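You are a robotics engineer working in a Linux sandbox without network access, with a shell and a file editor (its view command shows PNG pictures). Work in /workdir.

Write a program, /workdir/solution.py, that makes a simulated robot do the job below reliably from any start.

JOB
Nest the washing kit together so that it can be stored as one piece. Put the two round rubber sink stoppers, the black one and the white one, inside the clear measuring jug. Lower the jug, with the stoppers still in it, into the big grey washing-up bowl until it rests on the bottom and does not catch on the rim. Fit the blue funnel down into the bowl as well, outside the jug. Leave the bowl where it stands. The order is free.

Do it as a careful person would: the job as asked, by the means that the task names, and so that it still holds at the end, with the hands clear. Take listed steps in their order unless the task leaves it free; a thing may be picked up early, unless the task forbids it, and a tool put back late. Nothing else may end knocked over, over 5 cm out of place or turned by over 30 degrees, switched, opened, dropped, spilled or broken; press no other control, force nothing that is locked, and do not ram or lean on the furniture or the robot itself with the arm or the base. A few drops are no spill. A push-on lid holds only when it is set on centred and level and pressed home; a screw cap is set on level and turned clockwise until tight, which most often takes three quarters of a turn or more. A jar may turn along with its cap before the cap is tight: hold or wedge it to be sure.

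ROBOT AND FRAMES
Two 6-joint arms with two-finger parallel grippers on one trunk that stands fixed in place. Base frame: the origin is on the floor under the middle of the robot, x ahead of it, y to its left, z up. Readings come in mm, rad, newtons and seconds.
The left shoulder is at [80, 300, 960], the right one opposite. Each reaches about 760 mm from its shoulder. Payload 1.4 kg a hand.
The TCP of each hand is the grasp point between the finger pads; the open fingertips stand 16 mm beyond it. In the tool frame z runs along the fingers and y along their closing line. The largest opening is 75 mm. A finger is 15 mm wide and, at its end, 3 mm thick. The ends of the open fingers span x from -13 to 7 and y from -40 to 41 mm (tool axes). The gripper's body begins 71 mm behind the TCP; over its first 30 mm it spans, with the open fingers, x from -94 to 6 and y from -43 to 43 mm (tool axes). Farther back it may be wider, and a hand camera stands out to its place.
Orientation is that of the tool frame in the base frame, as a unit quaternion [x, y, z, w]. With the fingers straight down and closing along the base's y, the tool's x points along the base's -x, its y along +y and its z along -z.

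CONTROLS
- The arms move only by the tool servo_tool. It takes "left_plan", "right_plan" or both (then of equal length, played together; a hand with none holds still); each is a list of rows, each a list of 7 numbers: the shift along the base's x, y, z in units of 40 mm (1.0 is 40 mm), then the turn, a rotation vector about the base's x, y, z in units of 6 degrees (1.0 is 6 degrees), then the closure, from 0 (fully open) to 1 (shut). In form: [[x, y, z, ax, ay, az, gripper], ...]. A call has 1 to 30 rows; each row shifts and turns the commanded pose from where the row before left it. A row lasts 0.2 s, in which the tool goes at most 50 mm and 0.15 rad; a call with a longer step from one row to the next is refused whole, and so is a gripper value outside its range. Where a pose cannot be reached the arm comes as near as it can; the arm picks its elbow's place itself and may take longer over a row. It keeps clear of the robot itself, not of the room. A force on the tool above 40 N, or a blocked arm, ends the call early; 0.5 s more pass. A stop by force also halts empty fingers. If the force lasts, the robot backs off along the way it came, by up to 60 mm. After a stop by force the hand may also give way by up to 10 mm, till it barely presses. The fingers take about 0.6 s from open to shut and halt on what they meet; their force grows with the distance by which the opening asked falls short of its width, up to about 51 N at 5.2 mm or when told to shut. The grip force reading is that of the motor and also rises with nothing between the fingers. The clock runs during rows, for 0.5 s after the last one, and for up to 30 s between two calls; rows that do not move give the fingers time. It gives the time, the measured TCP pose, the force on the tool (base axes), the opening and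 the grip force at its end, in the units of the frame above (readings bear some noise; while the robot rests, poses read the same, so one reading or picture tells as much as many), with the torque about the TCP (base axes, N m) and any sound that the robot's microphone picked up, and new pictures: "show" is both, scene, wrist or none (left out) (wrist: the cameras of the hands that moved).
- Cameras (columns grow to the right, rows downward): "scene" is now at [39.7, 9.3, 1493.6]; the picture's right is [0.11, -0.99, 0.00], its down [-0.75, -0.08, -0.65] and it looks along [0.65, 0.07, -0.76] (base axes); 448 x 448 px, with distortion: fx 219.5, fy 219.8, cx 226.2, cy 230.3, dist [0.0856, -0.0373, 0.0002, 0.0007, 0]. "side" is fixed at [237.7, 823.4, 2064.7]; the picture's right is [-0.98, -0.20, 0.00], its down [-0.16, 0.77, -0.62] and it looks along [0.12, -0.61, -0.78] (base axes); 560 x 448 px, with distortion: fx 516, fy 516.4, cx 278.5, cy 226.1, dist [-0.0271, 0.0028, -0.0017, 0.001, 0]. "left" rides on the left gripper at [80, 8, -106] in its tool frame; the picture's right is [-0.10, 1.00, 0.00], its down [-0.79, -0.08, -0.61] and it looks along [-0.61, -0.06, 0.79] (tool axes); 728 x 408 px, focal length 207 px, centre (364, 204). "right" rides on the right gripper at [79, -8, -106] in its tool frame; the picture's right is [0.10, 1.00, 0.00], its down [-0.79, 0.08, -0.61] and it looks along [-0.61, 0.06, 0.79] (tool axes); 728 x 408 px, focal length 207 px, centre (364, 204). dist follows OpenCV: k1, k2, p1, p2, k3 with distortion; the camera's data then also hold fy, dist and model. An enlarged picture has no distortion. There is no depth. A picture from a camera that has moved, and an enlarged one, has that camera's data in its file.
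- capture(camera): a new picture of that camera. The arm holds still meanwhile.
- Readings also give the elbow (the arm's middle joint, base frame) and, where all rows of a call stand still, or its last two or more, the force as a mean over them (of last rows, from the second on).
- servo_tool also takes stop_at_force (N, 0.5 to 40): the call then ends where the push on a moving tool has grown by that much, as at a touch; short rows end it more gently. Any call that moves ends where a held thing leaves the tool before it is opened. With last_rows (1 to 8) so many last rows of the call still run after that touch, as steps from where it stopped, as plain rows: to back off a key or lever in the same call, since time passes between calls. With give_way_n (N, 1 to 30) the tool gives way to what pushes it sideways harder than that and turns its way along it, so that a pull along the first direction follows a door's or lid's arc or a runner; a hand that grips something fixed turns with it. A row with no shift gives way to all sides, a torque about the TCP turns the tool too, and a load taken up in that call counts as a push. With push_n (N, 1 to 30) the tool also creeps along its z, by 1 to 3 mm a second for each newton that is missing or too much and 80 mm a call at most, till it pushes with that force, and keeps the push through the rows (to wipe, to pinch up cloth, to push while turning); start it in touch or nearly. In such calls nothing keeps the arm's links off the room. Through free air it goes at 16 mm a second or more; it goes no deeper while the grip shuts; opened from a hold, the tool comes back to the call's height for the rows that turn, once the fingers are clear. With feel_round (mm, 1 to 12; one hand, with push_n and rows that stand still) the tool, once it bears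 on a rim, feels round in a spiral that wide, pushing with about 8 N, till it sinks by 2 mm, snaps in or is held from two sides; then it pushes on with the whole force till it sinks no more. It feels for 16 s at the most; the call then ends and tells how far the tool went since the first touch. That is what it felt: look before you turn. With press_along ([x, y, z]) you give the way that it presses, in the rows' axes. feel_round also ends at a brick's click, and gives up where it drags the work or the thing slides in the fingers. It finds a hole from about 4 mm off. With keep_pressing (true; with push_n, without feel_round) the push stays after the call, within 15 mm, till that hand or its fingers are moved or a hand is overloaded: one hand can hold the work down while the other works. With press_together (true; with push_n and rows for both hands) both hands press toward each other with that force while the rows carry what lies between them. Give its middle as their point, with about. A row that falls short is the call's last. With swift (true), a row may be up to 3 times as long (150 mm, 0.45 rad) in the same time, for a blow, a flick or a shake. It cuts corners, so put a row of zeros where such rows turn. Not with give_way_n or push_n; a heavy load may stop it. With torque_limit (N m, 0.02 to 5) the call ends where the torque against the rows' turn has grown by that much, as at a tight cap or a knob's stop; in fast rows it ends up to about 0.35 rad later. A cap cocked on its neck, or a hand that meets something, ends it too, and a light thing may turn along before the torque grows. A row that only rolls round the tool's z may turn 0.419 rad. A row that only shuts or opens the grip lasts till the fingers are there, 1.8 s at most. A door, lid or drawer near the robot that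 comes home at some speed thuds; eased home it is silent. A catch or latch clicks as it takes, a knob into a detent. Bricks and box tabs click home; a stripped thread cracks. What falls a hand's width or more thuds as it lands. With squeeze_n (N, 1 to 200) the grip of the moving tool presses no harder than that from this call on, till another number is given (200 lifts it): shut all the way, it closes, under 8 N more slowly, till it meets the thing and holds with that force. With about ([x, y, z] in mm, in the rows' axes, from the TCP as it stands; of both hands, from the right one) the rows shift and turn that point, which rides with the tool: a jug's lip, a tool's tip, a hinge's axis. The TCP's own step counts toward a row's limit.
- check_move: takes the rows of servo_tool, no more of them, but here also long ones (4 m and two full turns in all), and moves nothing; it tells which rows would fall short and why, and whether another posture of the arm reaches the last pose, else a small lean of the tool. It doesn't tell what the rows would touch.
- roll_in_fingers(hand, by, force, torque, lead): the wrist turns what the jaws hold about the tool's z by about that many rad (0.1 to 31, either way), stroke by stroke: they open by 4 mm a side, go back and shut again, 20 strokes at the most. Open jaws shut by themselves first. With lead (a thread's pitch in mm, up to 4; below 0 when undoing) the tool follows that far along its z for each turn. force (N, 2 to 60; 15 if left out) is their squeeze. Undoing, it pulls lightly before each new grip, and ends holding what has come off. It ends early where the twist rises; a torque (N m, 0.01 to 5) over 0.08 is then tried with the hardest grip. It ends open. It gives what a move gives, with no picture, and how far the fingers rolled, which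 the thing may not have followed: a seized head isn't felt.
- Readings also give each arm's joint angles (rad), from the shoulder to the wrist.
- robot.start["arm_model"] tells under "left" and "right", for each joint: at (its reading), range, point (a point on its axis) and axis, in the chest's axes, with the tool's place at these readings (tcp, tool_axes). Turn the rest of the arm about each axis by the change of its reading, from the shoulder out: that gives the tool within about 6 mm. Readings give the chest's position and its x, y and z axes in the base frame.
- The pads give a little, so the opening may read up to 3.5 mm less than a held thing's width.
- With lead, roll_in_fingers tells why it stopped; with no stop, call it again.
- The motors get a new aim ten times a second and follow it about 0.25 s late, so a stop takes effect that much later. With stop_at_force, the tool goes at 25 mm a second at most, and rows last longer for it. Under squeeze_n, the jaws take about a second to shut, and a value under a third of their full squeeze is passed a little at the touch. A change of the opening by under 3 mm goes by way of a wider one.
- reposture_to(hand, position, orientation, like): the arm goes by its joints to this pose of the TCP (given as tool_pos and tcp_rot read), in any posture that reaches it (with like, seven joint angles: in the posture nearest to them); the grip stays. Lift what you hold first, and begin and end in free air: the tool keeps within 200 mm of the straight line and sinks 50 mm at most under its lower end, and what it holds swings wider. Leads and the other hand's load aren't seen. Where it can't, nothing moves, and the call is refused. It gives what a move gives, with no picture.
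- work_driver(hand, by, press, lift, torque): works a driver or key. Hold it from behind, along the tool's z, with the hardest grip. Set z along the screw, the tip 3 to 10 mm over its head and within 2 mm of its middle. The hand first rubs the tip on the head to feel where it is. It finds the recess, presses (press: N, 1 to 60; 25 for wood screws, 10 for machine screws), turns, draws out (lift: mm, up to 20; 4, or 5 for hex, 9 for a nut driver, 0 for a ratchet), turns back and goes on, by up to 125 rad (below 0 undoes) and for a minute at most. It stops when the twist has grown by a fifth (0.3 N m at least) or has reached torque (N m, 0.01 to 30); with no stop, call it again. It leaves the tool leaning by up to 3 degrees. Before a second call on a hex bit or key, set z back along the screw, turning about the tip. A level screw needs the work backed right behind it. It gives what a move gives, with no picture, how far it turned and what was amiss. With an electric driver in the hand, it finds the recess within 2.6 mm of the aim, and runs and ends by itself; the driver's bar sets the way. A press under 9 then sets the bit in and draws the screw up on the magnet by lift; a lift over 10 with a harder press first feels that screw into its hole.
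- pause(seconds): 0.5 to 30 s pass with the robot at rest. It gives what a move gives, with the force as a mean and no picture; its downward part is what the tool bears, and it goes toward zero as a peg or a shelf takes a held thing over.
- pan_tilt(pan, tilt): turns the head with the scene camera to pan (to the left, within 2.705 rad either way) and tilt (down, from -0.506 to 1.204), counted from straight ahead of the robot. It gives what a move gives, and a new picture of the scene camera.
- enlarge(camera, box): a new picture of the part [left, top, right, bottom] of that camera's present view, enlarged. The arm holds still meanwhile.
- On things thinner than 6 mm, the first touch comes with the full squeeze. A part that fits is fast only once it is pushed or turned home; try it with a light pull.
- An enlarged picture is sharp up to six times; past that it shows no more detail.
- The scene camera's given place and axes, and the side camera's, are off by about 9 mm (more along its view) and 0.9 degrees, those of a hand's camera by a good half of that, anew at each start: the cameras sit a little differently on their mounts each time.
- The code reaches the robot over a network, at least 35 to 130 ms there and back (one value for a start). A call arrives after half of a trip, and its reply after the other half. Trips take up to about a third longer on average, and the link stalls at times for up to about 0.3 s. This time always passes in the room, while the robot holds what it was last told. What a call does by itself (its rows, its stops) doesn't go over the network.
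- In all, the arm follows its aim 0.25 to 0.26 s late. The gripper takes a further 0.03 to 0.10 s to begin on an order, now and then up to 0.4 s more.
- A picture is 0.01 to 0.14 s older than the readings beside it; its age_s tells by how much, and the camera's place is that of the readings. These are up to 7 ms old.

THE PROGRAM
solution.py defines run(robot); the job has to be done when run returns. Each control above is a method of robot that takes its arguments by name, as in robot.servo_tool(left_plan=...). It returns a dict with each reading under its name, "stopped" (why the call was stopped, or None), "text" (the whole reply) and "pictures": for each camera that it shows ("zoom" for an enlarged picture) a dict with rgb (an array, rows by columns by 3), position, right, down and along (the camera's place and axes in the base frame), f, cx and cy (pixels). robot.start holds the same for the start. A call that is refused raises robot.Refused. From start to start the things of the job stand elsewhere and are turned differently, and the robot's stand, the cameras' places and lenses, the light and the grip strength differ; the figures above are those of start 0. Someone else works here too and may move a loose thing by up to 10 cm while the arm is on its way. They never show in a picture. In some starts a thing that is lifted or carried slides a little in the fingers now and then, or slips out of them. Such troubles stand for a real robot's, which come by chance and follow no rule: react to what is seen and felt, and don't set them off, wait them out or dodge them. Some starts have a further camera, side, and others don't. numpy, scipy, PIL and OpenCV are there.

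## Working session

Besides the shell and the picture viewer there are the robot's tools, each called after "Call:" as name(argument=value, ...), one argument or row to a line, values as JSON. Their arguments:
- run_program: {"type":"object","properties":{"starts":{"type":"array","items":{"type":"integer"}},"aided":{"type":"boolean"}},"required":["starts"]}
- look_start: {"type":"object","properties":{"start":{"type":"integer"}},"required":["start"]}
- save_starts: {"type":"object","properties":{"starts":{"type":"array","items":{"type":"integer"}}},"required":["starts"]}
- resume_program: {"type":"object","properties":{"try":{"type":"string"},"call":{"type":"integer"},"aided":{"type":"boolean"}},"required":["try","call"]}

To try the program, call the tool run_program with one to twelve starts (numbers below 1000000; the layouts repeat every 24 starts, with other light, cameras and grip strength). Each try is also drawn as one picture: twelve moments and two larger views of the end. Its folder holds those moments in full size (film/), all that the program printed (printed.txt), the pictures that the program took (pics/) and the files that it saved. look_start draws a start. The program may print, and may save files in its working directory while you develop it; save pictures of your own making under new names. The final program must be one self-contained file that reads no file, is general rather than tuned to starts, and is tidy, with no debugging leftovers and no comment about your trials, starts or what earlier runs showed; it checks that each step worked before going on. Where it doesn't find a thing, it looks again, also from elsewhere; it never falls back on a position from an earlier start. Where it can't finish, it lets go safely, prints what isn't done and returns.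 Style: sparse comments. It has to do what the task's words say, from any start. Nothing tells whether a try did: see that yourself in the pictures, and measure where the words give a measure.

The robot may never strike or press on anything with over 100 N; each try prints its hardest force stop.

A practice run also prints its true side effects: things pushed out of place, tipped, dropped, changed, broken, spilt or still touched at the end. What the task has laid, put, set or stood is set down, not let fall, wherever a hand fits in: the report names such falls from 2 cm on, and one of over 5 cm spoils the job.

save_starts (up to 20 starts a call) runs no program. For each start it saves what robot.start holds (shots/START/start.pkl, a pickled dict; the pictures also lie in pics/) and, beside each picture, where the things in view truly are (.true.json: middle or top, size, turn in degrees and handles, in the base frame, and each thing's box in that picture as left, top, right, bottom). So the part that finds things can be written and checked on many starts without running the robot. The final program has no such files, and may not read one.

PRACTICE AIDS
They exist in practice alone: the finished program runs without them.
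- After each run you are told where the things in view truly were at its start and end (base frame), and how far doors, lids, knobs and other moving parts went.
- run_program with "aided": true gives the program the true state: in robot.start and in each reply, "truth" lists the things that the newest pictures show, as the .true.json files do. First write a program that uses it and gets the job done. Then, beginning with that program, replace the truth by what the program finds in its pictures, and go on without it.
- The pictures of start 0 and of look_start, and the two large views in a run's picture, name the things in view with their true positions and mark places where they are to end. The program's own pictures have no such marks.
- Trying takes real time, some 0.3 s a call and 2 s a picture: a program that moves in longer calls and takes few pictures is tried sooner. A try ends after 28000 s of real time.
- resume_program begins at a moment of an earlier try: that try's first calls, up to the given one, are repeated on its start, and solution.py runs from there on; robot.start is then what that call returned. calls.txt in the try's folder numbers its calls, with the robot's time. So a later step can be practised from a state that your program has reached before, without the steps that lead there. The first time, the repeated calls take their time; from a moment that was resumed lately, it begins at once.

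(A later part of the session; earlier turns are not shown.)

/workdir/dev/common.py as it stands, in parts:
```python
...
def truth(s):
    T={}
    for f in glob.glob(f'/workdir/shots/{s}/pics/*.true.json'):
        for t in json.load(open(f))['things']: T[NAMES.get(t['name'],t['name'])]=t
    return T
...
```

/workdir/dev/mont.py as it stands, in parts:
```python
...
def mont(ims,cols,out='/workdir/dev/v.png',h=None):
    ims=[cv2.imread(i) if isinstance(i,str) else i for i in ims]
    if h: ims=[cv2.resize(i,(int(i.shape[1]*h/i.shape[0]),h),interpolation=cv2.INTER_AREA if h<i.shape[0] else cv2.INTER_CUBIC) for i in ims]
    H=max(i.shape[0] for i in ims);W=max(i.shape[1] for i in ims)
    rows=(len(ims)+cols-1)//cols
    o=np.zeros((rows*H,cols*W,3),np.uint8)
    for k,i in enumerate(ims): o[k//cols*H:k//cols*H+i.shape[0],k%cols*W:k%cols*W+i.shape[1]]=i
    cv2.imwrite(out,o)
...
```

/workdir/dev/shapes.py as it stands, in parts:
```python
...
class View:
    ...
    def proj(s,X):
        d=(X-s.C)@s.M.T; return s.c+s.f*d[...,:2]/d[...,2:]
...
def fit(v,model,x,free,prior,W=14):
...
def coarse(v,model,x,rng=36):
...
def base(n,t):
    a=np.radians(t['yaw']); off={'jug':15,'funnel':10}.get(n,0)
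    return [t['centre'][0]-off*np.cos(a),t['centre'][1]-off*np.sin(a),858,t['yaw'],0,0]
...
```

```bash
mkdir -p /workdir/dev/src && cd /workdir/dev/src && cat > 1_geometry.py <<'E'
"""Nests the washing kit: the stoppers go into the jug, then the funnel and the jug into the bowl.

Lengths are in mm and angles in rad. A pose is a 4x4 matrix in the base frame. A thing's own frame
lies in the middle of its foot, with z up and x toward its handle, its tab or its long side.
"""
import cv2
import numpy as np
from scipy.linalg import block_diag
from scipy.ndimage import gaussian_filter1d, maximum_filter
from scipy.spatial.transform import Rotation

DEG = np.pi / 180
COUNTER = 858.0
SIDE = {"left": 1.0, "right": -1.0}
BLACK, WHITE, JUG, FUNNEL, BOWL = "black stopper", "white stopper", "jug", "funnel", "bowl"
STOPPERS = (BLACK, WHITE)
THINGS = (BOWL, FUNNEL, JUG, BLACK, WHITE)
HEIGHT = {BLACK: 37, WHITE: 37, JUG: 145, FUNNEL: 125, BOWL: 150}
RADIUS = {BLACK: 31, WHITE: 31, JUG: 60, FUNNEL: 58, BOWL: 190}
FLOOR = 4.0


# Frames and the arm

def unit(v):
    return v / (np.linalg.norm(v, axis=-1, keepdims=True) + 1e-9)


def stack(*parts):
    return np.stack(np.broadcast_arrays(*parts), -1).astype(float)


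def excess(x):
    return np.maximum(x, 0.0)


def turn(rotvec):
    rotvec = np.array(rotvec, float)
    return Rotation.from_rotvec(rotvec.reshape(-1, 3)).as_matrix().reshape(rotvec.shape + (3,))


def frame(position, rotation=np.eye(3)):
    position = np.asarray(position, float)
    pose = np.zeros(np.broadcast_shapes(position.shape[:-1], rotation.shape[:-2]) + (4, 4))
    pose[..., :3, :3], pose[..., :3, 3], pose[..., 3, 3] = rotation, position, 1
    return pose


def upright(x, y, z, yaw):
    return frame(stack(x, y, z), turn(stack(0, 0, yaw)))


def moved(pose, shift, rotvec=(0, 0, 0)):
    return frame(pose[..., :3, 3] + shift, turn(rotvec) @ pose[..., :3, :3])


def difference(a, b):
    """The shift and the rotation vector that take pose a to pose b."""
    return np.r_[b[:3, 3] - a[:3, 3], Rotation.from_matrix(b[:3, :3] @ a[:3, :3].T).as_rotvec()]


def to_base(pose, points):
    return points @ np.swapaxes(pose[..., :3, :3], -1, -2) + pose[..., None, :3, 3]


def to_local(pose, points):
    return (points - pose[:3, 3]) @ pose[:3, :3]


def lean(pose):
    return np.arccos(np.clip(pose[..., 2, 2], -1, 1))


def yaw_of(pose):
    return np.arctan2(pose[1, 0], pose[0, 0])


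def tool_pose(position, heading, tilt, bank=0.0):
    """Fingers down, raised by tilt toward the heading, and banked about the heading."""
    angles = stack(heading, bank, np.pi - tilt)
    rotation = Rotation.from_euler("ZXY", angles.reshape(-1, 3)).as_matrix()
    return frame(position, rotation.reshape(angles.shape + (3,)))


def tool_numbers(pose):
    heading, bank, pitch = Rotation.from_matrix(pose[:3, :3]).as_euler("ZXY")
    return np.r_[pose[:3, 3], heading, np.pi - pitch % (2 * np.pi), bank]


def bearing(hand, position):
    return np.arctan2(position[..., 1] - 300 * SIDE[hand], position[..., 0] - 60)


def strain(hand, pose):
    """How far a tool pose goes past the arm's comfortable stretch and joint ranges."""
    upper, fore, link, elbow_offset = 264.0, 252.3, 73.8, 0.2404
    x, y, z = (pose[..., :3, i] for i in range(3))
    wrist = pose[..., :3, 3] - 43.9 * x - 166.4 * z - [60, 300 * SIDE[hand], 960]
    swing = np.arctan2(wrist[..., 1], wrist[..., 0])
    out, across = stack(np.cos(swing), np.sin(swing), 0), stack(-np.sin(swing), np.cos(swing), 0)
    pitch = np.arctan2((z * out).sum(-1), z[..., 2]) % (2 * np.pi)
    far = np.hypot(wrist[..., 0], wrist[..., 1]) - 20 - link * np.sin(pitch)
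    high = wrist[..., 2] - link * np.cos(pitch)
    stretch = np.hypot(far, high)
    bend = np.arccos(np.clip((stretch**2 - upper**2 - fore**2) / (2 * upper * fore), -1, 0.95))
    shoulder = np.arctan2(far, high) - np.arctan2(fore * np.sin(bend), upper + fore * np.cos(bend))
    flex = pitch - shoulder - bend - elbow_offset
    wag = np.arcsin(np.clip((z * across).sum(-1), -1, 1))
    roll = np.arctan2((x * across).sum(-1), (y * across).sum(-1))
    joints = stack(bend - 2.6, -1.3 - shoulder, abs(flex) - 1.42, abs(wag) - 1.2, abs(roll) - 1.9)
    return excess(np.concatenate([stretch[..., None] - 500, 200 * joints], -1))


# Solids

def line(a, b, n):
    return np.linspace(np.array(a, float), np.array(b, float), n + 1)


def arc(radius, z, start, end, n):
    angle = np.linspace(start, end, n + 1)
    return stack(radius * np.cos(angle), radius * np.sin(angle), z)


def chain(radius, *corners):
    """Overlapping balls (x, y, z, radius) along a broken line."""
    pieces = [line(a, b, int(np.linalg.norm(np.subtract(a, b)) / (1.7 * radius)) + 1)[1:]
              for a, b in zip(corners, corners[1:])]
    return stack(*np.vstack([corners[0], *pieces]).T, radius)


def ring(radius, z, ball):
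    return stack(*arc(radius - ball, z, 0, 2 * np.pi, int(3.5 * radius / ball) - 3)[1:].T, ball)


def hand_balls(opening):
    balls = [chain(33, (-44, 0, -105), (-44, 0, -240)), chain(12, (0, 0, -118), (72, 0, -118))]
    for k in (-1, 1):
        y = k * opening / 2
        balls += [chain(4, (3, y, 12), (3, y + 3 * k, -12), (3, y + 21 * k, -56)),
                  chain(6, (-8, y - k, 2), (-41, y + 5 * k, -29), (-82, y + 18 * k, -48)),
                  chain(10, (-4, 8 * k, -71), (-4, 37 * k, -71), (-84, 37 * k, -71), (-84, 8 * k, -71)),
                  chain(18, (88, 9 * k, -118))]
    return np.vstack(balls)


def thing_balls(name):
    if name == JUG:
        return np.vstack([ring(51, 8, 8), ring(55, 50, 16), ring(58, 95, 16), ring(60, 135, 10),
                          chain(10, (88, 0, 38), (90, 0, 130)), chain(8, (-64, 0, 137))])
    if name == FUNNEL:
        return np.vstack([ring(58, 8, 8), chain(10, (68, 0, 10)), chain(26, (0, 0, 40))])
    return ring(31, 7, 7)


def profile_distance(r, z, *corners):
    best = np.inf
    for (r0, z0), (r1, z1) in zip(corners, corners[1:]):
        dr, dz = r1 - r0, z1 - z0
        t = np.clip(((r - r0) * dr + (z - z0) * dz) / (dr * dr + dz * dz), 0, 1)
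        best = np.minimum(best, (r - r0 - t * dr) ** 2 + (z - z0 - t * dz) ** 2)
    return np.sqrt(best)


def beyond_bowl_rim(x, y):
    x, y = abs(x) - 95.7, abs(y) - 75.7
    return np.hypot(excess(x), excess(y)) + np.minimum(np.maximum(x, y), 0) - 84.3


def distance(name, pose, points):
    x, y, z = np.moveaxis(to_local(pose, points), -1, 0)
    if name == BOWL:
        return profile_distance(beyond_bowl_rim(x, y), z, (-170, 2), (-41, 2), (-16, 148), (-2, 146)) - 2
    r = np.sqrt(x * x + y * y)
    if name == JUG:
        wall = profile_distance(r, z, (0, 2.5), (49.3, 2.5), (58.7, 143.5)) - 1.5
        handle = np.hypot(profile_distance(x, z, (66, 135), (94, 132), (93, 34)), excess(abs(y) - 6)) - 4
        spout = np.hypot(profile_distance(x, z, (-62, 125), (-69, 142)), excess(abs(y) - 10)) - 3
        return np.minimum(wall, np.minimum(handle, spout))
    if name == FUNNEL:
        tab = np.hypot(profile_distance(x, z, (55, 2), (73, 2)), excess(abs(y) - 6)) - 4
        return np.minimum(profile_distance(r, z, (0, 5), (51, 5), (3, 70), (0, 119)) - 6.5, tab)
    return profile_distance(r, z, (23, 7), (0, 7), (0, 29)) - 8
E
cat > 4_planning.py <<'E'


# Planning

def minimise(cost, low, high, size=70, rounds=60):
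    """Differential evolution over a cost that takes many candidates at once."""
    random = np.random.default_rng(0)
    crowd = random.uniform(low, high, (size, len(low)))
    costs = cost(crowd)
    for _ in range(rounds):
        good = crowd[np.argsort(costs)[random.integers(0, size // 4, size)]]
        a, b = crowd[random.integers(0, size, (2, size))]
        trial = np.clip(crowd + random.uniform(0.4, 0.9, (size, 1)) * (good - crowd + a - b), low, high)
        trial_costs = cost(trial)
        better = trial_costs < costs
        crowd[better], costs[better] = trial[better], trial_costs[better]
    return crowd[costs.argmin()], costs.min()


class Space:
    """The room that one hand, and what it carries, has among the things."""

    def __init__(self, world, hand, opening, load=None, ignore=()):
        self.world, self.hand, self.load = world, hand, load
        self.things = {n: pose for n, pose in world.things.items() if n != load and n not in ignore}
        self.own = hand_balls(opening)
        self.carried = thing_balls(load) if load else np.zeros((0, 4))
        self.radii = np.r_[self.own[:, 3], self.carried[:, 3]]

    def centres(self, pose, grip):
        centres = to_base(pose, self.own[:, :3])
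        if self.load:
            centres = np.concatenate([centres, to_base(pose @ grip, self.carried[:, :3])], -2)
        return centres

    def gaps(self, pose, grip=None):
        """Each ball's distance from the counter, from the stock behind the kit and from each thing."""
        centres = self.centres(pose, grip)
        gaps = [centres[..., 2] - COUNTER, self.world.stock_distance(centres)]
        gaps += [distance(name, where, centres) for name, where in self.things.items()]
        return np.stack(gaps, -2) - self.radii

    def overreach(self, pose):
        return strain(self.hand, self.world.as_read(self.hand, pose))

    def cost(self, pose, grip=None, wanted=24.0, least=7.0):
        gaps = self.gaps(pose, grip).min(-1)
        crowding = 0.1 * excess(wanted - gaps) ** 2 + 4 * excess(least - gaps) ** 2
        return crowding.sum(-1) + (self.overreach(pose) ** 2).sum(-1)

    def allows(self, poses, grip=None, least=0.0):
        return self.gaps(poses, grip).min() > least and self.overreach(poses).max() < 12

    def route(self, start, goal, grip=None):
        """A smooth way between two tool poses that keeps clear of things, or None."""
        a, b = tool_numbers(start), tool_numbers(goal)
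        least = min(self.gaps(np.array([start, goal]), grip).min() - 3, 3)
        count = int(np.clip(np.linalg.norm(a[:3] - b[:3]) / 12, 8, 28))
        guesses = [line(a, b, count)]
        tops = np.array([a, b])
        tops[:, 2] += excess(175 - self.gaps(np.array([start, goal]), grip)[:, 0].min(-1))
        over = np.vstack([line(a, tops[0], 9), line(*tops, 16)[1:-1], line(tops[1], b, 9)])
        for path in guesses + [over]:
            if path is over or self.gaps(self.poses(path), grip).min() > least - 6:
                path = self.relax(path, grip)
                dense = self.poses(np.vstack([line(p, q, 3)[1:] for p, q in zip(path, path[1:])]))
                if self.allows(dense, grip, least):
                    return dense
        return None

    @staticmethod
    def poses(path):
        return tool_pose(path[..., :3], path[..., 3], path[..., 4], path[..., 5])

    def trouble(self, path, grip):
        poses = self.poses(path)
        tipping = excess(lean(poses @ grip) - 12 * DEG) if self.load else 0 * path[..., 0]
        crowding = excess(32 - self.gaps(poses, grip).min(-2)) ** 2 / 32
        return np.concatenate([crowding, 6 * self.overreach(poses), 40 * tipping[..., None]], -1)

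    def relax(self, path, grip):
        """Damped least squares on a path's inner points: short, smooth, clear and within reach."""
        scale = np.array([1, 1, 1, 200, 200, 400.0])
        count = len(path)
        smooth = np.vstack([0.5 * np.diff(np.eye(count), axis=0), np.diff(np.eye(count), 2, axis=0)])
        stiffness = smooth.T @ smooth
        nudges = np.vstack([np.zeros(6), np.diag(0.5 / scale)])[:, None]

        def total(p):
            return ((smooth @ p * scale) ** 2).sum() + (self.trouble(p[1:-1], grip) ** 2).sum()

        damping, cost = 3.0, total(path)
        for _ in range(50):
            trouble = self.trouble(path[1:-1] + nudges, grip)
            slope = np.moveaxis(trouble[1:] - trouble[0], 0, 1) / 0.5
            normal = block_diag(*slope @ slope.swapaxes(1, 2)) + np.kron(stiffness[1:-1, 1:-1], np.eye(6))
            pull = (slope @ trouble[0][..., None])[..., 0] + (stiffness @ path * scale)[1:-1]
            step = np.linalg.solve(normal + damping * np.eye(len(normal)), -pull.ravel()).reshape(-1, 6)
            if abs(step).max() < 0.1:
                break
            trial = path.copy()
            trial[1:-1] += step * min(1, 12 / abs(step).max()) / scale
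            trial_cost = total(trial)
            if trial_cost < cost:
                path, cost, damping = trial, trial_cost, damping / 2
            else:
                damping *= 5
        return path


OPEN = {BLACK: 40.0, WHITE: 40.0, FUNNEL: 40.0, JUG: 32.0}
RELEASE = {BLACK: 26.0, WHITE: 26.0, FUNNEL: 32.0, JUG: 26.0}


def drawn_back(pose, slant, length):
    """The tool withdrawn in the plane between its fingers: upward at slant 0, along them at 1."""
    return moved(pose, length * unit(stack(0, 0, 1 - slant) - slant[..., None] * pose[..., :3, 2]))


def grasp_pose(name, thing, heading, tilt, side):
    """The tool on a stopper's knob, on the funnel's spout, or across one side of the jug's rim."""
    if name in STOPPERS:
        return tool_pose(to_base(thing, np.array([0, 0, 34.0]))[0], heading, tilt) @ frame([1, 0, -4])
    if name == FUNNEL:
        return tool_pose(to_base(thing, np.array([0, 0, 112.0]))[0], heading, tilt)
    rim = upright(*to_base(thing, np.array([0, 0, 132.0]))[0], heading) @ frame(stack(6, 58 * side, 0))
    return tool_pose(rim[..., :3, 3], heading, tilt, -3 * DEG * side)


def place_in_bowl(world, hand, name, grip, x, y, swing, slant):
    """The tool pose that stands a thing at (x, y) from the bowl's middle, the way out, and their cost."""
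    spot = world.things[BOWL][:3, 3] + stack(x, y, FLOOR)
    pose = np.linalg.inv(grip)
    heading = np.arctan2(-pose[..., 0, 1], pose[..., 1, 1])
    pose = upright(*np.moveaxis(spot, -1, 0), bearing(hand, spot) + swing - heading) @ pose
    away = drawn_back(pose, slant, 36)
    empty = Space(world, hand, RELEASE[name], ignore=[name])
    loaded = Space(world, hand, 14, name)
    cost = empty.cost(pose) + empty.cost(away) + 10 * swing**2
    cost += loaded.cost(moved(pose, [0, 0, 26]), grip, least=11)
    higher = moved(pose, [0, 0, 90])
    cost += 0.02 * (excess(empty.overreach(higher) - 25) ** 2).sum(-1)
    if not any(world.in_bowl(other) for other in (JUG, FUNNEL) if other != name):
        cost -= SIDE[hand] * (x + y)
    return pose, away, cost


BOWL_BOUNDS = np.array([[-80, -80, -50 * DEG, 0], [80, 80, 50 * DEG, 1]])


def plan_grasp(world, hand, name):
    """The poses from which to come in and in which to grip, chosen with the setting down in mind."""
    thing = world.things[name]
    others = Space(world, hand, OPEN[name], ignore=[name])
    own = hand_balls(OPEN[name])

    def build(values, side):
        swing, tilt, slant, *place = np.moveaxis(values, -1, 0)
        pose = grasp_pose(name, thing, bearing(hand, thing[:3, 3]) + swing, tilt, side)
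        before = drawn_back(pose, slant, 40)
        cost = others.cost(pose) + others.cost(before) + others.cost(moved(pose, [0, 0, 30]))
        gap = (distance(name, thing, to_base(pose, own[:, :3])) - own[:, 3]).min(-1)
        cost += 2 * excess(10 - gap) ** 2 + 10 * swing**2 + 20 * tilt + 5 * (slant - 0.5) ** 2
        if place:
            cost += place_in_bowl(world, hand, name, np.linalg.inv(pose) @ thing, *place)[2]
        else:
            mouth = world.things[JUG][:3, 3] + [0, 0, HEIGHT[JUG]]
            entering = tool_pose(mouth, bearing(hand, mouth), tilt + 12 * DEG)
            cost += 0.02 * (others.overreach(entering) ** 2).sum(-1)
        return before, pose, cost

    bounds = np.array([[-60 * DEG, 20 * DEG, 0], [60 * DEG, 85 * DEG, 1]])
    if name not in STOPPERS:
        bounds = np.hstack([bounds, BOWL_BOUNDS])
    options = []
    for side, half in [(s, h) for s in (-1, 1) for h in (0, 1)] if name == JUG else [(0, None)]:
        limits = bounds.copy()
        if half is not None:
            limits[half, 0] = 0
        options.append(build(minimise(lambda v: build(v, side)[2], *limits, size=48, rounds=40)[0], side))
    before, pose, _ = min(options, key=lambda option: option[2])
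    return before, pose


def plan_release(world, hand, name, grip):
    """The pose in which to let go of a held thing, and the one to which to withdraw."""
    if name not in STOPPERS:
        def build(values):
            return place_in_bowl(world, hand, name, grip, *np.moveaxis(values, -1, 0))

        return build(minimise(lambda v: build(v)[2], *BOWL_BOUNDS, size=48, rounds=35)[0])[:2]

    jug = world.things[JUG][:3, 3]
    inside = [other for other in STOPPERS if other != name and world.in_jug(other)]
    space = Space(world, hand, RELEASE[name], name, inside)
    floor = FLOOR + HEIGHT[name] * len(inside)

    def build(values):
        x, y, z, swing, tilt = np.moveaxis(values, -1, 0)
        pose = tool_pose(jug + stack(x, y, z), bearing(hand, jug) + swing, tilt) @ frame(-grip[:3, 3])
        cost = space.cost(pose, grip, 14, 6) + space.cost(moved(pose, [0, 0, 15]), grip, 14, 6)
        return pose, cost + z + 10 * swing**2 + 60 * lean(pose @ grip) ** 2

    low, high = [-25, -25, floor + 2, -40 * DEG, 5 * DEG], [25, 25, 130, 40 * DEG, 80 * DEG]
    pose = build(minimise(lambda v: build(v)[1], low, high, size=48, rounds=50)[0])[0]
    return pose, moved(pose, [0, 0, 15])
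E
cat > 3_world.py <<'E'


# What is known of the room

class World:
    """A Kalman filter over the things' poses and over the errors of the head's and the hands' readings."""

    UNKNOWN = [200, 200, 0.5, 0.003, 0.003, 3]

    def __init__(self):
        self.blocks = {name: slice(6 * i, 6 * i + 6) for i, name in enumerate(("scene", *SIDE, *THINGS))}
        spread = [[7, 7, 7, 0.014, 0.014, 0.014]] + [[5, 5, 9, 0.05, 0.05, 0.05]] * 2 + [self.UNKNOWN] * 5
        self.covariance = np.diag(np.square(spread).ravel())
        self.errors = {eye: np.zeros(6) for eye in ("scene", *SIDE)}
        self.things = {}

    def corrected(self, eye, pose):
        error = self.errors[eye]
        return frame(pose[..., :3, 3] + error[:3], pose[..., :3, :3] @ turn(error[3:]))

    def as_read(self, eye, pose):
        error = self.errors[eye]
        return frame(pose[..., :3, 3] - error[:3], pose[..., :3, :3] @ turn(-error[3:]))

    def in_jug(self, name):
        x, y, z = to_local(self.things[JUG], self.things[name][:3, 3])
        return np.hypot(x, y) < 50 and z < 100

    def in_bowl(self, name):
        x, y, _ = to_local(self.things[BOWL], self.things[name][:3, 3])
        return beyond_bowl_rim(x, y) < -30

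    def stock_distance(self, points):
        """The distance from the strip behind the kit, where other things stand."""
        bowl = self.things[BOWL][:3, 3]
        result = np.inf
        for side, height in ((1, 190), (-1, 110)):
            front = max([bowl[0] + 115] + [pose[0, 3] + RADIUS[name] + 12 for name, pose in self.things.items()
                                           if side * (pose[1, 3] - bowl[1]) > 170])
            outside = stack(front - points[..., 0], 200 - side * (points[..., 1] - bowl[1]),
                            points[..., 2] - COUNTER - height)
            result = np.minimum(result, outside.max(-1))
        return result
E
cd .. && cat > build.sh <<'E'
#!/bin/bash
cd /workdir/dev
cat src/[0-9]_*.py > main.py
if [ "$1" = final ]; then cp main.py ../solution.py; elif [ "$1" = debug ]; then cat main.py debug.py > ../solution.py; fi
E
chmod +x build.sh; ./build.sh; cat > tp.py <<'E'
import sys,time
from main import *; from common import truth
np.set_printoptions(precision=0,suppress=True,linewidth=220)
N={'black':BLACK,'white':WHITE,'jug':JUG,'funnel':FUNNEL,'bowl':BOWL}
def tpose(n,t):
    a=t['yaw']*DEG; off={JUG:15,FUNNEL:10}.get(n,0)
    return upright(t['centre'][0]-off*np.cos(a),t['centre'][1]-off*np.sin(a),858,a)
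def tn(p): 
    v=tool_numbers(p); v[3:]/=DEG; return v[:5]
def sim(s):
    T=truth(s); w=World(); w.things={N[k]:tpose(N[k],T[k]) for k in N}
    print('start',s,{k:(int(v[0,3]),int(v[1,3]),int(yaw_of(v)/DEG)) for k,v in w.things.items()})
    for name,hand in ((BLACK,'right'),(WHITE,'right'),(FUNNEL,'left'),(JUG,'right')):
        t=time.time()
        before,pose=plan_grasp(w,hand,name); grip=np.linalg.inv(pose)@w.things[name]; t1=time.time()-t
        sp=Space(w,hand,OPEN[name],ignore=[name]); g0=sp.gaps(pose).min(); own=Space(w,hand,OPEN[name]).gaps(pose).min()
        rel,away=plan_release(w,hand,name,grip); t2=time.time()-t
        sp=Space(w,hand,14,name); up=moved(rel,[0,0,15 if name in STOPPERS else 26]); path=sp.route(moved(pose,[0,0,30]),up,grip)
        P=rel@grip; tgt=w.things[JUG if name in STOPPERS else BOWL]
        print('  %-6s'%name[:6],tn(pose),'gap %.0f own %.0f or %.0f'%(g0,own,sp.overreach(pose).max()),'rel',tn(rel),P[:3,3]-tgt[:3,3],'lean %.0f gap %.0f/%.0f or %.0f'%(lean(P)/DEG,Space(w,hand,RELEASE[name],ignore=[name]).gaps(rel).min(),sp.gaps(up,grip).min(),sp.overreach(rel).max()),
          'NO PATH' if path is None else 'path gap %.0f or %.0f lean %.0f'%(sp.gaps(path,grip).min(),sp.overreach(path).max(),lean(path@grip).max()/DEG),'t %.1f %.1f %.1f'%(t1,t2,time.time()-t))
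        w.things[name]=P if name not in STOPPERS else moved(tgt,[0,0,4])
if __name__=='__main__':
    for s in map(int,sys.argv[1:]): sim(s)
E
export OMP_NUM_THREADS=1 OPENBLAS_NUM_THREADS=1; (python tp.py 0 1 2 3 4 5 6 7 8 9 > a.txt 2>&1 & python tp.py 10 11 12 13 14 15 16 17 18 19 > b.txt 2>&1; wait); cat a.txt b.txt
```

```text
start 0 {'black stopper': (434, -195, -34), 'white stopper': (439, -343, -167), 'jug': (550, -250, -89), 'funnel': (464, 373, -36), 'bowl': (550, 50, -89)}
  black  [ 430. -196.  894.   16.   52.] gap 22 own 7 or 0 rel [ 565. -249.  947.    6.   34.] [ 8.  1. 54.] lean 18 gap 6/12 or 0 path gap 12 or 0 lean 18 t 0.4 0.7 1.1
  white  [ 435. -343.  894.   -6.   52.] gap 22 own 7 or 0 rel [ 565. -248.  947.    8.   34.] [ 8.  1. 54.] lean 18 gap 6/12 or 0 path gap 12 or 0 lean 18 t 0.3 0.5 0.9
  funnel [465. 374. 970.  13.  41.] gap 95 own 8 or 0 rel [601. 121. 974. -15.  41.] [51. 71.  4.] lean 0 gap 24/14 or 0 path gap 14 or 0 lean 9 t 0.7 1.0 1.6
  jug    [ 527. -196.  990.   29.   50.] gap 42 own 6 or 0 rel [481.  77. 994.  25.  50.] [-50. -28.   4.] lean 0 gap 21/22 or 0 path gap 21 or 0 lean 5 t 3.1 3.5 5.2
start 1 {'black stopper': (513, -196, -143), 'white stopper': (573, -408, 178), 'jug': (668, -241, -91), 'funnel': (657, 380, -86), 'bowl': (650, 100, -89)}
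  black  [ 509. -197.  894.   13.   52.] gap 22 own 7 or 0 rel [ 679. -240.  968.    5.   48.] [12.  1. 74.] lean 3 gap 6/10 or 0 path gap 10 or 0 lean 3 t 0.5 1.0 1.7
  white  [ 569. -407.  894.  -12.   52.] gap 22 own 7 or 0 rel [ 679. -240.  968.    5.   48.] [12.  1. 74.] lean 3 gap 6/10 or 0 path gap 10 or 0 lean 3 t 0.5 0.8 1.6
  funnel [657. 381. 970.  12.  58.] gap 43 own 7 or 0 rel [702. 171. 974. -10.  58.] [52. 71.  4.] lean 0 gap 22/13 or 0 path gap 13 or 0 lean 10 t 0.6 1.0 1.5
  jug    [ 646. -295.  990.  -28.   58.] gap 89 own 6 or 0 rel [590.   3. 994.  -9.  58.] [-57. -39.   4.] lean 0 gap 15/15 or 0 path gap 15 or 0 lean 9 t 4.2 4.7 6.5
start 2 {'black stopper': (517, -212, 170), 'white stopper': (528, -378, 166), 'jug': (650, -250, -89), 'funnel': (555, 338, 35), 'bowl': (650, 50, -89)}
  black  [ 513. -213.  894.   11.   52.] gap 22 own 7 or 0 rel [ 660. -249.  965.    5.   44.] [ 9.  1. 71.] lean 8 gap 7/13 or 0 path gap 13 or 0 lean 8 t 0.6 1.0 1.4
  white  [ 524. -377.  894.   -9.   52.] gap 22 own 7 or 0 rel [ 660. -249.  965.    5.   44.] [ 9.  1. 71.] lean 8 gap 7/13 or 0 path gap 13 or 0 lean 8 t 0.7 1.3 2.4
  funnel [556. 338. 970.  56.  64.] gap 28 own 7 or 0 rel [696. 110. 974. -17.  64.] [46. 60.  4.] lean 0 gap 17/14 or 0 path gap 14 or 0 lean 4 t 1.3 1.6 2.4
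  jug    [ 628. -196.  990.   29.   59.] gap 43 own 6 or 0 rel [582.  77. 994.  23.  59.] [-51. -29.   4.] lean 0 gap 15/21 or 0 path gap 21 or 0 lean 8 t 3.4 4.2 6.0
start 3 {'black stopper': (531, -277, 85), 'white stopper': (610, -454, -104), 'jug': (650, -300, -89), 'funnel': (595, 324, -21), 'bowl': (650, 0, -89)}
  black  [ 527. -277.  894.    3.   52.] gap 22 own 7 or 0 rel [ 660. -300.  965.    0.   43.] [ 9.  0. 71.] lean 8 gap 8/13 or 0 path gap 13 or 0 lean 8 t 0.6 1.1 1.8
  white  [ 606. -454.  894.   -1.   52.] gap 22 own 7 or 0 rel [ 660. -300.  965.    0.   43.] [ 9.  0. 71.] lean 8 gap 8/13 or 0 path gap 13 or 0 lean 8 t 0.6 0.8 1.3
  funnel [596. 325. 970.  15.  65.] gap 64 own 7 or 0 rel [702.  72. 974.  -9.  65.] [52. 72.  4.] lean 0 gap 21/12 or 0 path gap 12 or 0 lean 8 t 0.9 1.2 1.4
  jug    [ 627. -246.  990.   29.   52.] gap 42 own 6 or 0 rel [580.  27. 994.  25.  52.] [-51. -29.   4.] lean 0 gap 19/21 or 0 path gap 21 or 0 lean 10 t 2.6 3.0 3.5
start 4 {'black stopper': (532, -202, 147), 'white stopper': (535, -431, 127), 'jug': (663, -301, -86), 'funnel': (630, 398, -133), 'bowl': (656, 79, 177)}
  black  [ 528. -203.  894.   12.   52.] gap 22 own 7 or 0 rel [ 674. -301.  967.   -0.   47.] [11. -0. 73.] lean 5 gap 6/12 or 0 path gap 12 or 0 lean 5 t 0.3 0.6 1.0
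  white  [ 531. -430.  894.  -15.   52.] gap 22 own 7 or 0 rel [ 674. -301.  966.    0.   46.] [10.  0. 73.] lean 5 gap 6/12 or 0 path gap 12 or 0 lean 5 t 0.3 0.6 1.0
  funnel [631. 398. 970.   6.  67.] gap 60 own 7 or 0 rel [729. 126. 974. -12.  67.] [73. 47.  4.] lean 0 gap 31/14 or 0 path gap 14 or 0 lean 7 t 0.6 1.0 1.3
  jug    [ 691. -249.  990.  -22.   60.] gap 62 own 6 or 0 rel [568.  99. 994.  21.  60.] [-73. -37.   4.] lean 0 gap 13/20 or 0 path gap 20 or 0 lean 11 t 2.2 2.5 3.2
start 5 {'black stopper': (579, -215, 6), 'white stopper': (560, -314, -27), 'jug': (732, -275, 112), 'funnel': (627, 401, 137), 'bowl': (700, 50, -89)}
  black  [ 575. -216.  894.    9.   52.] gap 22 own 7 or 0 rel [ 731. -276.  994.    2.   63.] [  9.   0. 102.] lean 11 gap 7/18 or 0 path gap 18 or 0 lean 13 t 0.2 0.5 1.0
  white  [ 556. -314.  894.   -2.   52.] gap 22 own 7 or 0 rel [ 731. -276.  994.    2.   63.] [  9.   0. 102.] lean 11 gap 7/18 or 0 path gap 18 or 0 lean 13 t 0.3 0.5 0.9
  funnel [627. 401. 970.  -6.  76.] gap 38 own 7 or 0 rel [752. 121. 974.  -3.  76.] [52. 71.  4.] lean 0 gap 24/14 or 0 path gap 14 or 0 lean 5 t 0.5 0.8 1.4
  jug    [ 724. -334.  990.  -15.   63.] gap 74 own 6 or 0 rel [638. -48. 994. -13.  63.] [-55. -40.   4.] lean 0 gap 12/18 or 0 path gap 18 or 0 lean 10 t 2.2 2.5 3.0
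start 6 {'black stopper': (479, -176, -85), 'white stopper': (444, -429, 179), 'jug': (525, -303, -2), 'funnel': (491, 441, -116), 'bowl': (550, 50, -89)}
  black  [ 476. -178.  894.   41.   54.] gap 15 own 7 or 0 rel [ 541. -304.  947.   -0.   35.] [ 8. -0. 55.] lean 19 gap 6/12 or 0 path gap 12 or 0 lean 19 t 0.3 0.5 0.8
  white  [ 440. -428.  894.  -18.   52.] gap 22 own 7 or 0 rel [ 540. -304.  947.   -0.   34.] [ 8. -0. 54.] lean 18 gap 6/12 or 0 path gap 12 or 0 lean 18 t 0.3 0.5 0.8
  funnel [491. 442. 970.  19.  41.] gap 97 own 8 or 0 rel [601. 121. 974. -12.  41.] [51. 71.  4.] lean 0 gap 28/14 or 0 path gap 14 or 0 lean 11 t 0.5 0.8 1.1
  jug    [ 533. -246.  990.   -2.   38.] gap 75 own 5 or 0 rel [475.  33. 994.  33.  38.] [-48. -69.   4.] lean 0 gap 23/23 or 0 path gap 22 or 0 lean 12 t 2.2 2.5 3.1
start 7 {'black stopper': (574, -137, 174), 'white stopper': (518, -283, -105), 'jug': (695, -225, -97), 'funnel': (606, 448, 26), 'bowl': (650, 100, -89)}
  black  [ 571. -140.  894.   43.   52.] gap 22 own 7 or 0 rel [ 701. -225.  985.    7.   55.] [11.  1. 91.] lean 4 gap 8/14 or 0 path gap 14 or 0 lean 6 t 0.3 0.5 0.9
  white  [ 514. -283.  894.    2.   52.] gap 22 own 7 or 0 rel [ 701. -225.  985.    7.   55.] [11.  1. 91.] lean 4 gap 8/14 or 0 path gap 14 or 0 lean 6 t 0.3 0.5 1.0
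  funnel [606. 449. 970.  60.  59.] gap 45 own 7 or 0 rel [701. 171. 974. -11.  59.] [51. 71.  4.] lean 0 gap 20/14 or 0 path gap 14 or 0 lean 8 t 0.5 0.8 1.2
  jug    [ 669. -277.  990.  -33.   58.] gap 79 own 6 or 0 rel [590.   3. 994.  -9.  58.] [-57. -39.   4.] lean 0 gap 15/15 or 0 path gap 15 or 0 lean 11 t 2.2 2.5 3.0
start 8 {'black stopper': (586, -260, 160), 'white stopper': (591, -462, 85), 'jug': (700, -300, -89), 'funnel': (701, 292, -53), 'bowl': (700, 0, -89)}
  black  [ 582. -260.  894.    4.   52.] gap 22 own 7 or 0 rel [ 705. -300.  985.    0.   55.] [11.  0. 91.] lean 4 gap 8/14 or 0 path gap 14 or 0 lean 6 t 0.3 0.5 0.8
  white  [ 587. -461.  894.  -17.   52.] gap 22 own 7 or 0 rel [ 705. -300.  985.   -0.   55.] [11. -0. 91.] lean 4 gap 8/14 or 0 path gap 14 or 0 lean 7 t 0.3 0.5 0.7
  funnel [701. 292. 970.  -0.  78.] gap 34 own 7 or 0 rel [748.  68. 974. -12.  78.] [48. 68.  4.] lean 0 gap 20/17 or 0 path gap 17 or 1 lean 6 t 0.5 0.8 1.2
  jug    [ 678. -354.  990.  -28.   57.] gap 89 own 6 or 0 rel [637. -93. 994. -14.  57.] [-55. -35.   4.] lean 0 gap 17/17 or 0 path gap 17 or 0 lean 10 t 2.2 2.5 3.3
start 9 {'black stopper': (561, -217, 160), 'white stopper': (630, -409, -76), 'jug': (700, -250, -89), 'funnel': (648, 455, 170), 'bowl': (700, 50, -89)}
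  black  [ 557. -218.  894.    9.   52.] gap 22 own 7 or 0 rel [ 705. -250.  985.    5.   56.] [11.  1. 92.] lean 4 gap 8/14 or 0 path gap 14 or 0 lean 6 t 0.3 0.5 0.9
  white  [ 626. -408.  894.  -11.   52.] gap 22 own 7 or 0 rel [ 705. -250.  985.    5.   56.] [11.  1. 92.] lean 4 gap 8/14 or 0 path gap 14 or 0 lean 7 t 0.3 0.5 0.7
  funnel [649. 455. 970.  14.  75.] gap 41 own 7 or 0 rel [752. 122. 974.  -9.  75.] [52. 72.  4.] lean 0 gap 23/13 or 0 path gap 13 or 0 lean 6 t 0.5 0.8 1.5
  jug    [ 678. -304.  990.  -28.   62.] gap 90 own 6 or 0 rel [638. -46. 994. -11.  62.] [-57. -38.   4.] lean 0 gap 13/16 or 0 path gap 16 or 0 lean 10 t 2.2 2.5 3.0
start 10 {'black stopper': (560, -220, -148), 'white stopper': (511, -360, 158), 'jug': (675, -388, 94), 'funnel': (624, 381, -139), 'bowl': (650, 50, -89)}
  black  [ 556. -221.  894.    9.   52.] gap 22 own 7 or 0 rel [ 685. -390.  975.   -8.   51.] [13. -2. 81.] lean 0 gap 6/10 or 0 path gap 10 or 0 lean 3 t 0.5 0.9 1.7
  white  [ 507. -360.  894.   -8.   52.] gap 22 own 7 or 0 rel [ 686. -391.  973.   -9.   51.] [15. -2. 80.] lean 0 gap 6/9 or 0 path gap 9 or 0 lean 2 t 0.6 1.1 2.2
  funnel [625. 382. 970.  16.  61.] gap 74 own 7 or 0 rel [703. 123. 974.  -9.  61.] [53. 73.  4.] lean 0 gap 22/12 or 0 path gap 12 or 0 lean 9 t 1.8 2.6 3.4
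  jug    [ 651. -336.  990.   31.   55.] gap 89 own 6 or 0 rel [581.  34. 994.  23.  55.] [-52. -72.   4.] lean 0 gap 18/20 or 0 path gap 20 or 0 lean 10 t 3.0 3.3 4.2
start 11 {'black stopper': (541, -230, -83), 'white stopper': (514, -411, -174), 'jug': (662, -279, -97), 'funnel': (651, 386, -42), 'bowl': (650, 50, -89)}
  black  [ 537. -231.  894.    8.   52.] gap 22 own 7 or 0 rel [ 673. -279.  966.    2.   46.] [10.  1. 72.] lean 5 gap 6/12 or 0 path gap 12 or 0 lean 5 t 0.5 0.8 1.4
  white  [ 510. -410.  894.  -14.   52.] gap 22 own 7 or 0 rel [ 673. -279.  966.    2.   46.] [10.  0. 72.] lean 5 gap 6/12 or 0 path gap 12 or 0 lean 5 t 0.6 1.1 2.3
  funnel [652. 387. 970.   3.  65.] gap 64 own 7 or 0 rel [702. 122. 974.  -9.  65.] [52. 72.  4.] lean 0 gap 22/13 or 0 path gap 13 or 0 lean 6 t 1.0 1.3 2.5
  jug    [ 647. -223.  990.   22.   59.] gap 70 own 6 or 0 rel [582.  77. 994.  23.  59.] [-51. -29.   4.] lean 0 gap 15/21 or 0 path gap 21 or 0 lean 9 t 4.3 4.6 5.6
start 12 {'black stopper': (409, -111, 173), 'white stopper': (477, -351, 12), 'jug': (549, -121, -10), 'funnel': (448, 457, -86), 'bowl': (550, 150, -89)}
  black  [ 406. -113.  894.   28.   52.] gap 22 own 7 or 0 rel [ 563. -116.  947.   20.   34.] [ 7.  3. 54.] lean 18 gap 6/12 or 0 path gap 12 or 0 lean 18 t 0.3 0.6 1.0
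  white  [ 473. -350.  894.   -9.   52.] gap 22 own 7 or 0 rel [ 563. -116.  947.   20.   34.] [ 7.  3. 54.] lean 18 gap 6/12 or 0 path gap 12 or 0 lean 18 t 0.3 0.6 0.9
  funnel [448. 458. 970.  23.  37.] gap 79 own 8 or 0 rel [600. 221. 974.  -6.  37.] [50. 71.  4.] lean 0 gap 34/14 or 0 path gap 14 or 0 lean 9 t 0.7 1.0 1.6
  jug    [514. -75. 990.  44.  52.] gap 23 own 6 or 0 rel [453.  83. 994.  90.  52.] [-39. -73.   4.] lean 0 gap 13/19 or 0 path gap 19 or 0 lean 8 t 4.9 5.3 6.9
start 13 {'black stopper': (467, -219, 104), 'white stopper': (429, -410, 116), 'jug': (549, -354, -91), 'funnel': (553, 367, 79), 'bowl': (550, 50, -89)}
  black  [ 463. -220.  894.   11.   52.] gap 22 own 7 or 0 rel [ 564. -356.  947.   -6.   34.] [ 8. -1. 54.] lean 18 gap 6/12 or 0 path gap 12 or 0 lean 18 t 0.6 1.0 1.4
  white  [ 425. -409.  894.  -17.   52.] gap 22 own 7 or 0 rel [ 564. -356.  947.   -6.   34.] [ 8. -1. 54.] lean 18 gap 6/12 or 0 path gap 12 or 0 lean 18 t 0.3 0.5 0.8
  funnel [553. 367. 970.   7.  42.] gap 72 own 8 or 0 rel [598. 107. 974. -17.  42.] [48. 57.  4.] lean 0 gap 30/17 or 0 path gap 17 or 0 lean 10 t 0.6 0.8 1.5
  jug    [ 574. -301.  990.  -20.   39.] gap 64 own 5 or 0 rel [474.  41. 994.  33.  39.] [-49. -60.   4.] lean 0 gap 23/23 or 0 path gap 21 or 0 lean 13 t 2.2 2.5 3.2
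start 14 {'black stopper': (526, -254, -13), 'white stopper': (520, -449, -121), 'jug': (665, -349, 98), 'funnel': (531, 305, 19), 'bowl': (650, 0, -89)}
  black  [ 522. -254.  894.    6.   52.] gap 22 own 7 or 0 rel [ 675. -351.  967.   -4.   47.] [11. -1. 73.] lean 4 gap 6/11 or 0 path gap 11 or 0 lean 4 t 0.3 0.6 0.9
  white  [ 516. -448.  894.  -18.   52.] gap 22 own 7 or 0 rel [ 675. -351.  967.   -6.   47.] [11. -1. 73.] lean 4 gap 6/11 or 0 path gap 11 or 0 lean 4 t 0.3 0.6 1.3
  funnel [532. 306. 970.  55.  65.] gap 51 own 7 or 0 rel [702.  72. 974. -10.  65.] [52. 72.  4.] lean 0 gap 21/13 or 0 path gap 13 or 0 lean 7 t 0.7 1.0 1.7
  jug    [ 691. -298.  990.  -21.   67.] gap 51 own 6 or 0 rel [592. -22. 994.   3.  67.] [-61. -80.   4.] lean 0 gap 9/11 or 0 path gap 11 or 0 lean 4 t 2.6 2.9 3.4
start 15 {'black stopper': (512, -266, -96), 'white stopper': (531, -426, 71), 'jug': (655, -393, 95), 'funnel': (577, 403, -121), 'bowl': (650, 0, -89)}
  black  [ 508. -266.  894.    4.   52.] gap 22 own 7 or 0 rel [ 665. -395.  966.   -8.   46.] [10. -1. 72.] lean 5 gap 6/12 or 0 path gap 12 or 0 lean 5 t 0.3 0.5 0.9
  white  [ 527. -425.  894.  -15.   52.] gap 22 own 7 or 0 rel [ 665. -395.  966.   -9.   46.] [10. -2. 72.] lean 6 gap 6/12 or 0 path gap 12 or 0 lean 6 t 0.3 0.5 0.9
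  funnel [577. 403. 970.  21.  67.] gap 59 own 7 or 0 rel [703.  73. 974.  -9.  67.] [53. 73.  4.] lean 0 gap 22/12 or 0 path gap 12 or 0 lean 6 t 0.5 0.8 1.5
  jug    [ 684. -343.  990.  -24.   67.] gap 62 own 6 or 0 rel [663.  -2. 994.  45.  67.] [ 50. -47.   4.] lean 0 gap 22/22 or 0 path gap 20 or 0 lean 8 t 2.2 2.5 3.0
start 16 {'black stopper': (509, -196, -82), 'white stopper': (589, -398, 99), 'jug': (690, -199, -89), 'funnel': (653, 457, -4), 'bowl': (650, 100, -89)}
  black  [ 505. -197.  894.   13.   52.] gap 22 own 7 or 0 rel [ 696. -198.  985.    9.   55.] [11.  2. 91.] lean 3 gap 8/14 or 0 path gap 14 or 0 lean 6 t 0.3 0.5 0.9
  white  [ 585. -397.  894.  -10.   52.] gap 22 own 7 or 0 rel [ 696. -198.  985.    9.   55.] [11.  2. 91.] lean 3 gap 8/14 or 0 path gap 14 or 0 lean 6 t 0.3 0.5 1.0
  funnel [653. 458. 970.  40.  59.] gap 73 own 7 or 0 rel [703. 172. 974. -10.  59.] [53. 72.  4.] lean 0 gap 22/12 or 0 path gap 12 or 0 lean 9 t 0.5 0.8 1.2
  jug    [ 671. -254.  990.  -26.   58.] gap 75 own 6 or 0 rel [591.   2. 994.  -8.  58.] [-57. -40.   4.] lean 0 gap 15/15 or 0 path gap 15 or 0 lean 11 t 2.2 2.5 3.0
start 17 {'black stopper': (514, -201, 5), 'white stopper': (509, -402, 81), 'jug': (659, -288, -103), 'funnel': (575, 342, -172), 'bowl': (650, 50, -89)}
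  black  [ 510. -202.  894.   12.   52.] gap 22 own 7 or 0 rel [ 669. -288.  966.    1.   45.] [10.  0. 72.] lean 6 gap 6/12 or 0 path gap 12 or 0 lean 6 t 0.3 0.5 0.8
  white  [ 505. -401.  894.  -13.   52.] gap 22 own 7 or 0 rel [ 669. -288.  966.    1.   45.] [10.  0. 72.] lean 6 gap 6/13 or 0 path gap 13 or 0 lean 6 t 0.3 0.5 1.1
  funnel [576. 342. 970.   9.  62.] gap 66 own 7 or 0 rel [703. 123. 974.  -8.  62.] [53. 73.  4.] lean 0 gap 22/12 or 0 path gap 12 or 0 lean 8 t 0.5 0.8 1.0
  jug    [ 648. -231.  990.   17.   59.] gap 75 own 6 or 0 rel [582.  76. 994.  23.  59.] [-51. -30.   4.] lean 0 gap 15/21 or 0 path gap 21 or 0 lean 9 t 2.2 2.5 3.4
start 18 {'black stopper': (514, -201, -28), 'white stopper': (528, -355, 118), 'jug': (650, -250, -89), 'funnel': (637, 398, 91), 'bowl': (632, 85, 2)}
  black  [ 510. -202.  894.   12.   52.] gap 22 own 7 or 0 rel [ 660. -249.  965.    5.   44.] [ 9.  1. 71.] lean 8 gap 7/13 or 0 path gap 13 or 0 lean 8 t 0.3 0.5 0.9
  white  [ 524. -355.  894.   -7.   52.] gap 22 own 7 or 0 rel [ 660. -247.  967.   17.   46.] [11.  3. 73.] lean 5 gap 6/11 or 0 path gap 11 or 0 lean 5 t 0.3 0.5 1.1
  funnel [637. 398. 970.  22.  59.] gap 79 own 7 or 0 rel [698. 124. 974. -13.  59.] [66. 39.  4.] lean 0 gap 31/17 or 0 path gap 17 or 0 lean 8 t 0.5 0.8 1.5
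  jug    [ 676. -198.  990.  -20.   60.] gap 50 own 6 or 0 rel [544. 105. 994.  24.  60.] [-70. -35.   4.] lean 0 gap 14/21 or 0 path gap 21 or 0 lean 10 t 2.2 2.5 3.4
start 19 {'black stopper': (534, -284, 31), 'white stopper': (520, -435, 159), 'jug': (650, -300, -89), 'funnel': (556, 314, -119), 'bowl': (624, 27, -1)}
  black  [ 530. -284.  894.    2.   52.] gap 22 own 7 or 0 rel [ 660. -300.  965.   -0.   43.] [ 9. -0. 71.] lean 8 gap 8/13 or 0 path gap 13 or 0 lean 8 t 0.3 0.5 0.9
  white  [ 516. -434.  894.  -16.   52.] gap 22 own 7 or 0 rel [ 660. -300.  965.   -0.   43.] [ 9. -0. 71.] lean 8 gap 8/13 or 0 path gap 13 or 0 lean 8 t 0.3 0.5 1.0
  funnel [557. 315. 970.   9.  63.] gap 70 own 7 or 0 rel [696.  76. 974. -12.  63.] [72. 49.  4.] lean 0 gap 27/14 or 0 path gap 14 or 0 lean 8 t 0.6 0.8 1.1
  jug    [ 627. -246.  990.   29.   52.] gap 88 own 6 or 0 rel [535.  75. 994.  25.  52.] [-70.  -7.   4.] lean 0 gap 19/22 or 0 path gap 21 or 0 lean 9 t 2.2 2.5 3.4
```

```bash
cd /workdir/dev; cat > t7.py <<'E'
from shapes import *
ims=[]
for s in (1,5,6,10,12,19):
    log=pickle.load(open(f'../runs/005_start{s}/log.pkl','rb'))
    cam,tag,r,p,T=[l for l in log if l[1]=='jug'][0]
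    v=View(p); b=base('jug',T['jug']); S=[51,58.2,50.6,0,12,18,93.5,95.3,11]; x=coarse(v,jug,b+S)
    x,q,ab=fit(v,jug,x,[0,1,2,3],[20,20,10,3],W=10)
    R=Rot.from_euler('z',x[3],degrees=True).as_matrix()
    im=cv2.resize(v.rgb[:,:,::-1],None,fx=1.4,fy=1.4); m=np.median(im); im=np.clip((im-m)*2.2+128,0,255).astype(np.uint8)
    if s in(1,10):
      for y in (-9,9):
        for P in [(62,y,137),(72,y,138),(82,y,137),(92,y,131),(96,y,120),(93,y,35)]:
            u=v.proj(np.array(P)@R.T+x[:3]); cv2.circle(im,tuple(np.round(((u+.5)*1.4-.5)*16).astype(int)),14,(0,255,255),-1,cv2.LINE_AA,4)
    ims.append(im)
mont(ims,3)
E
python t7.py
```

```text
(no output)
```

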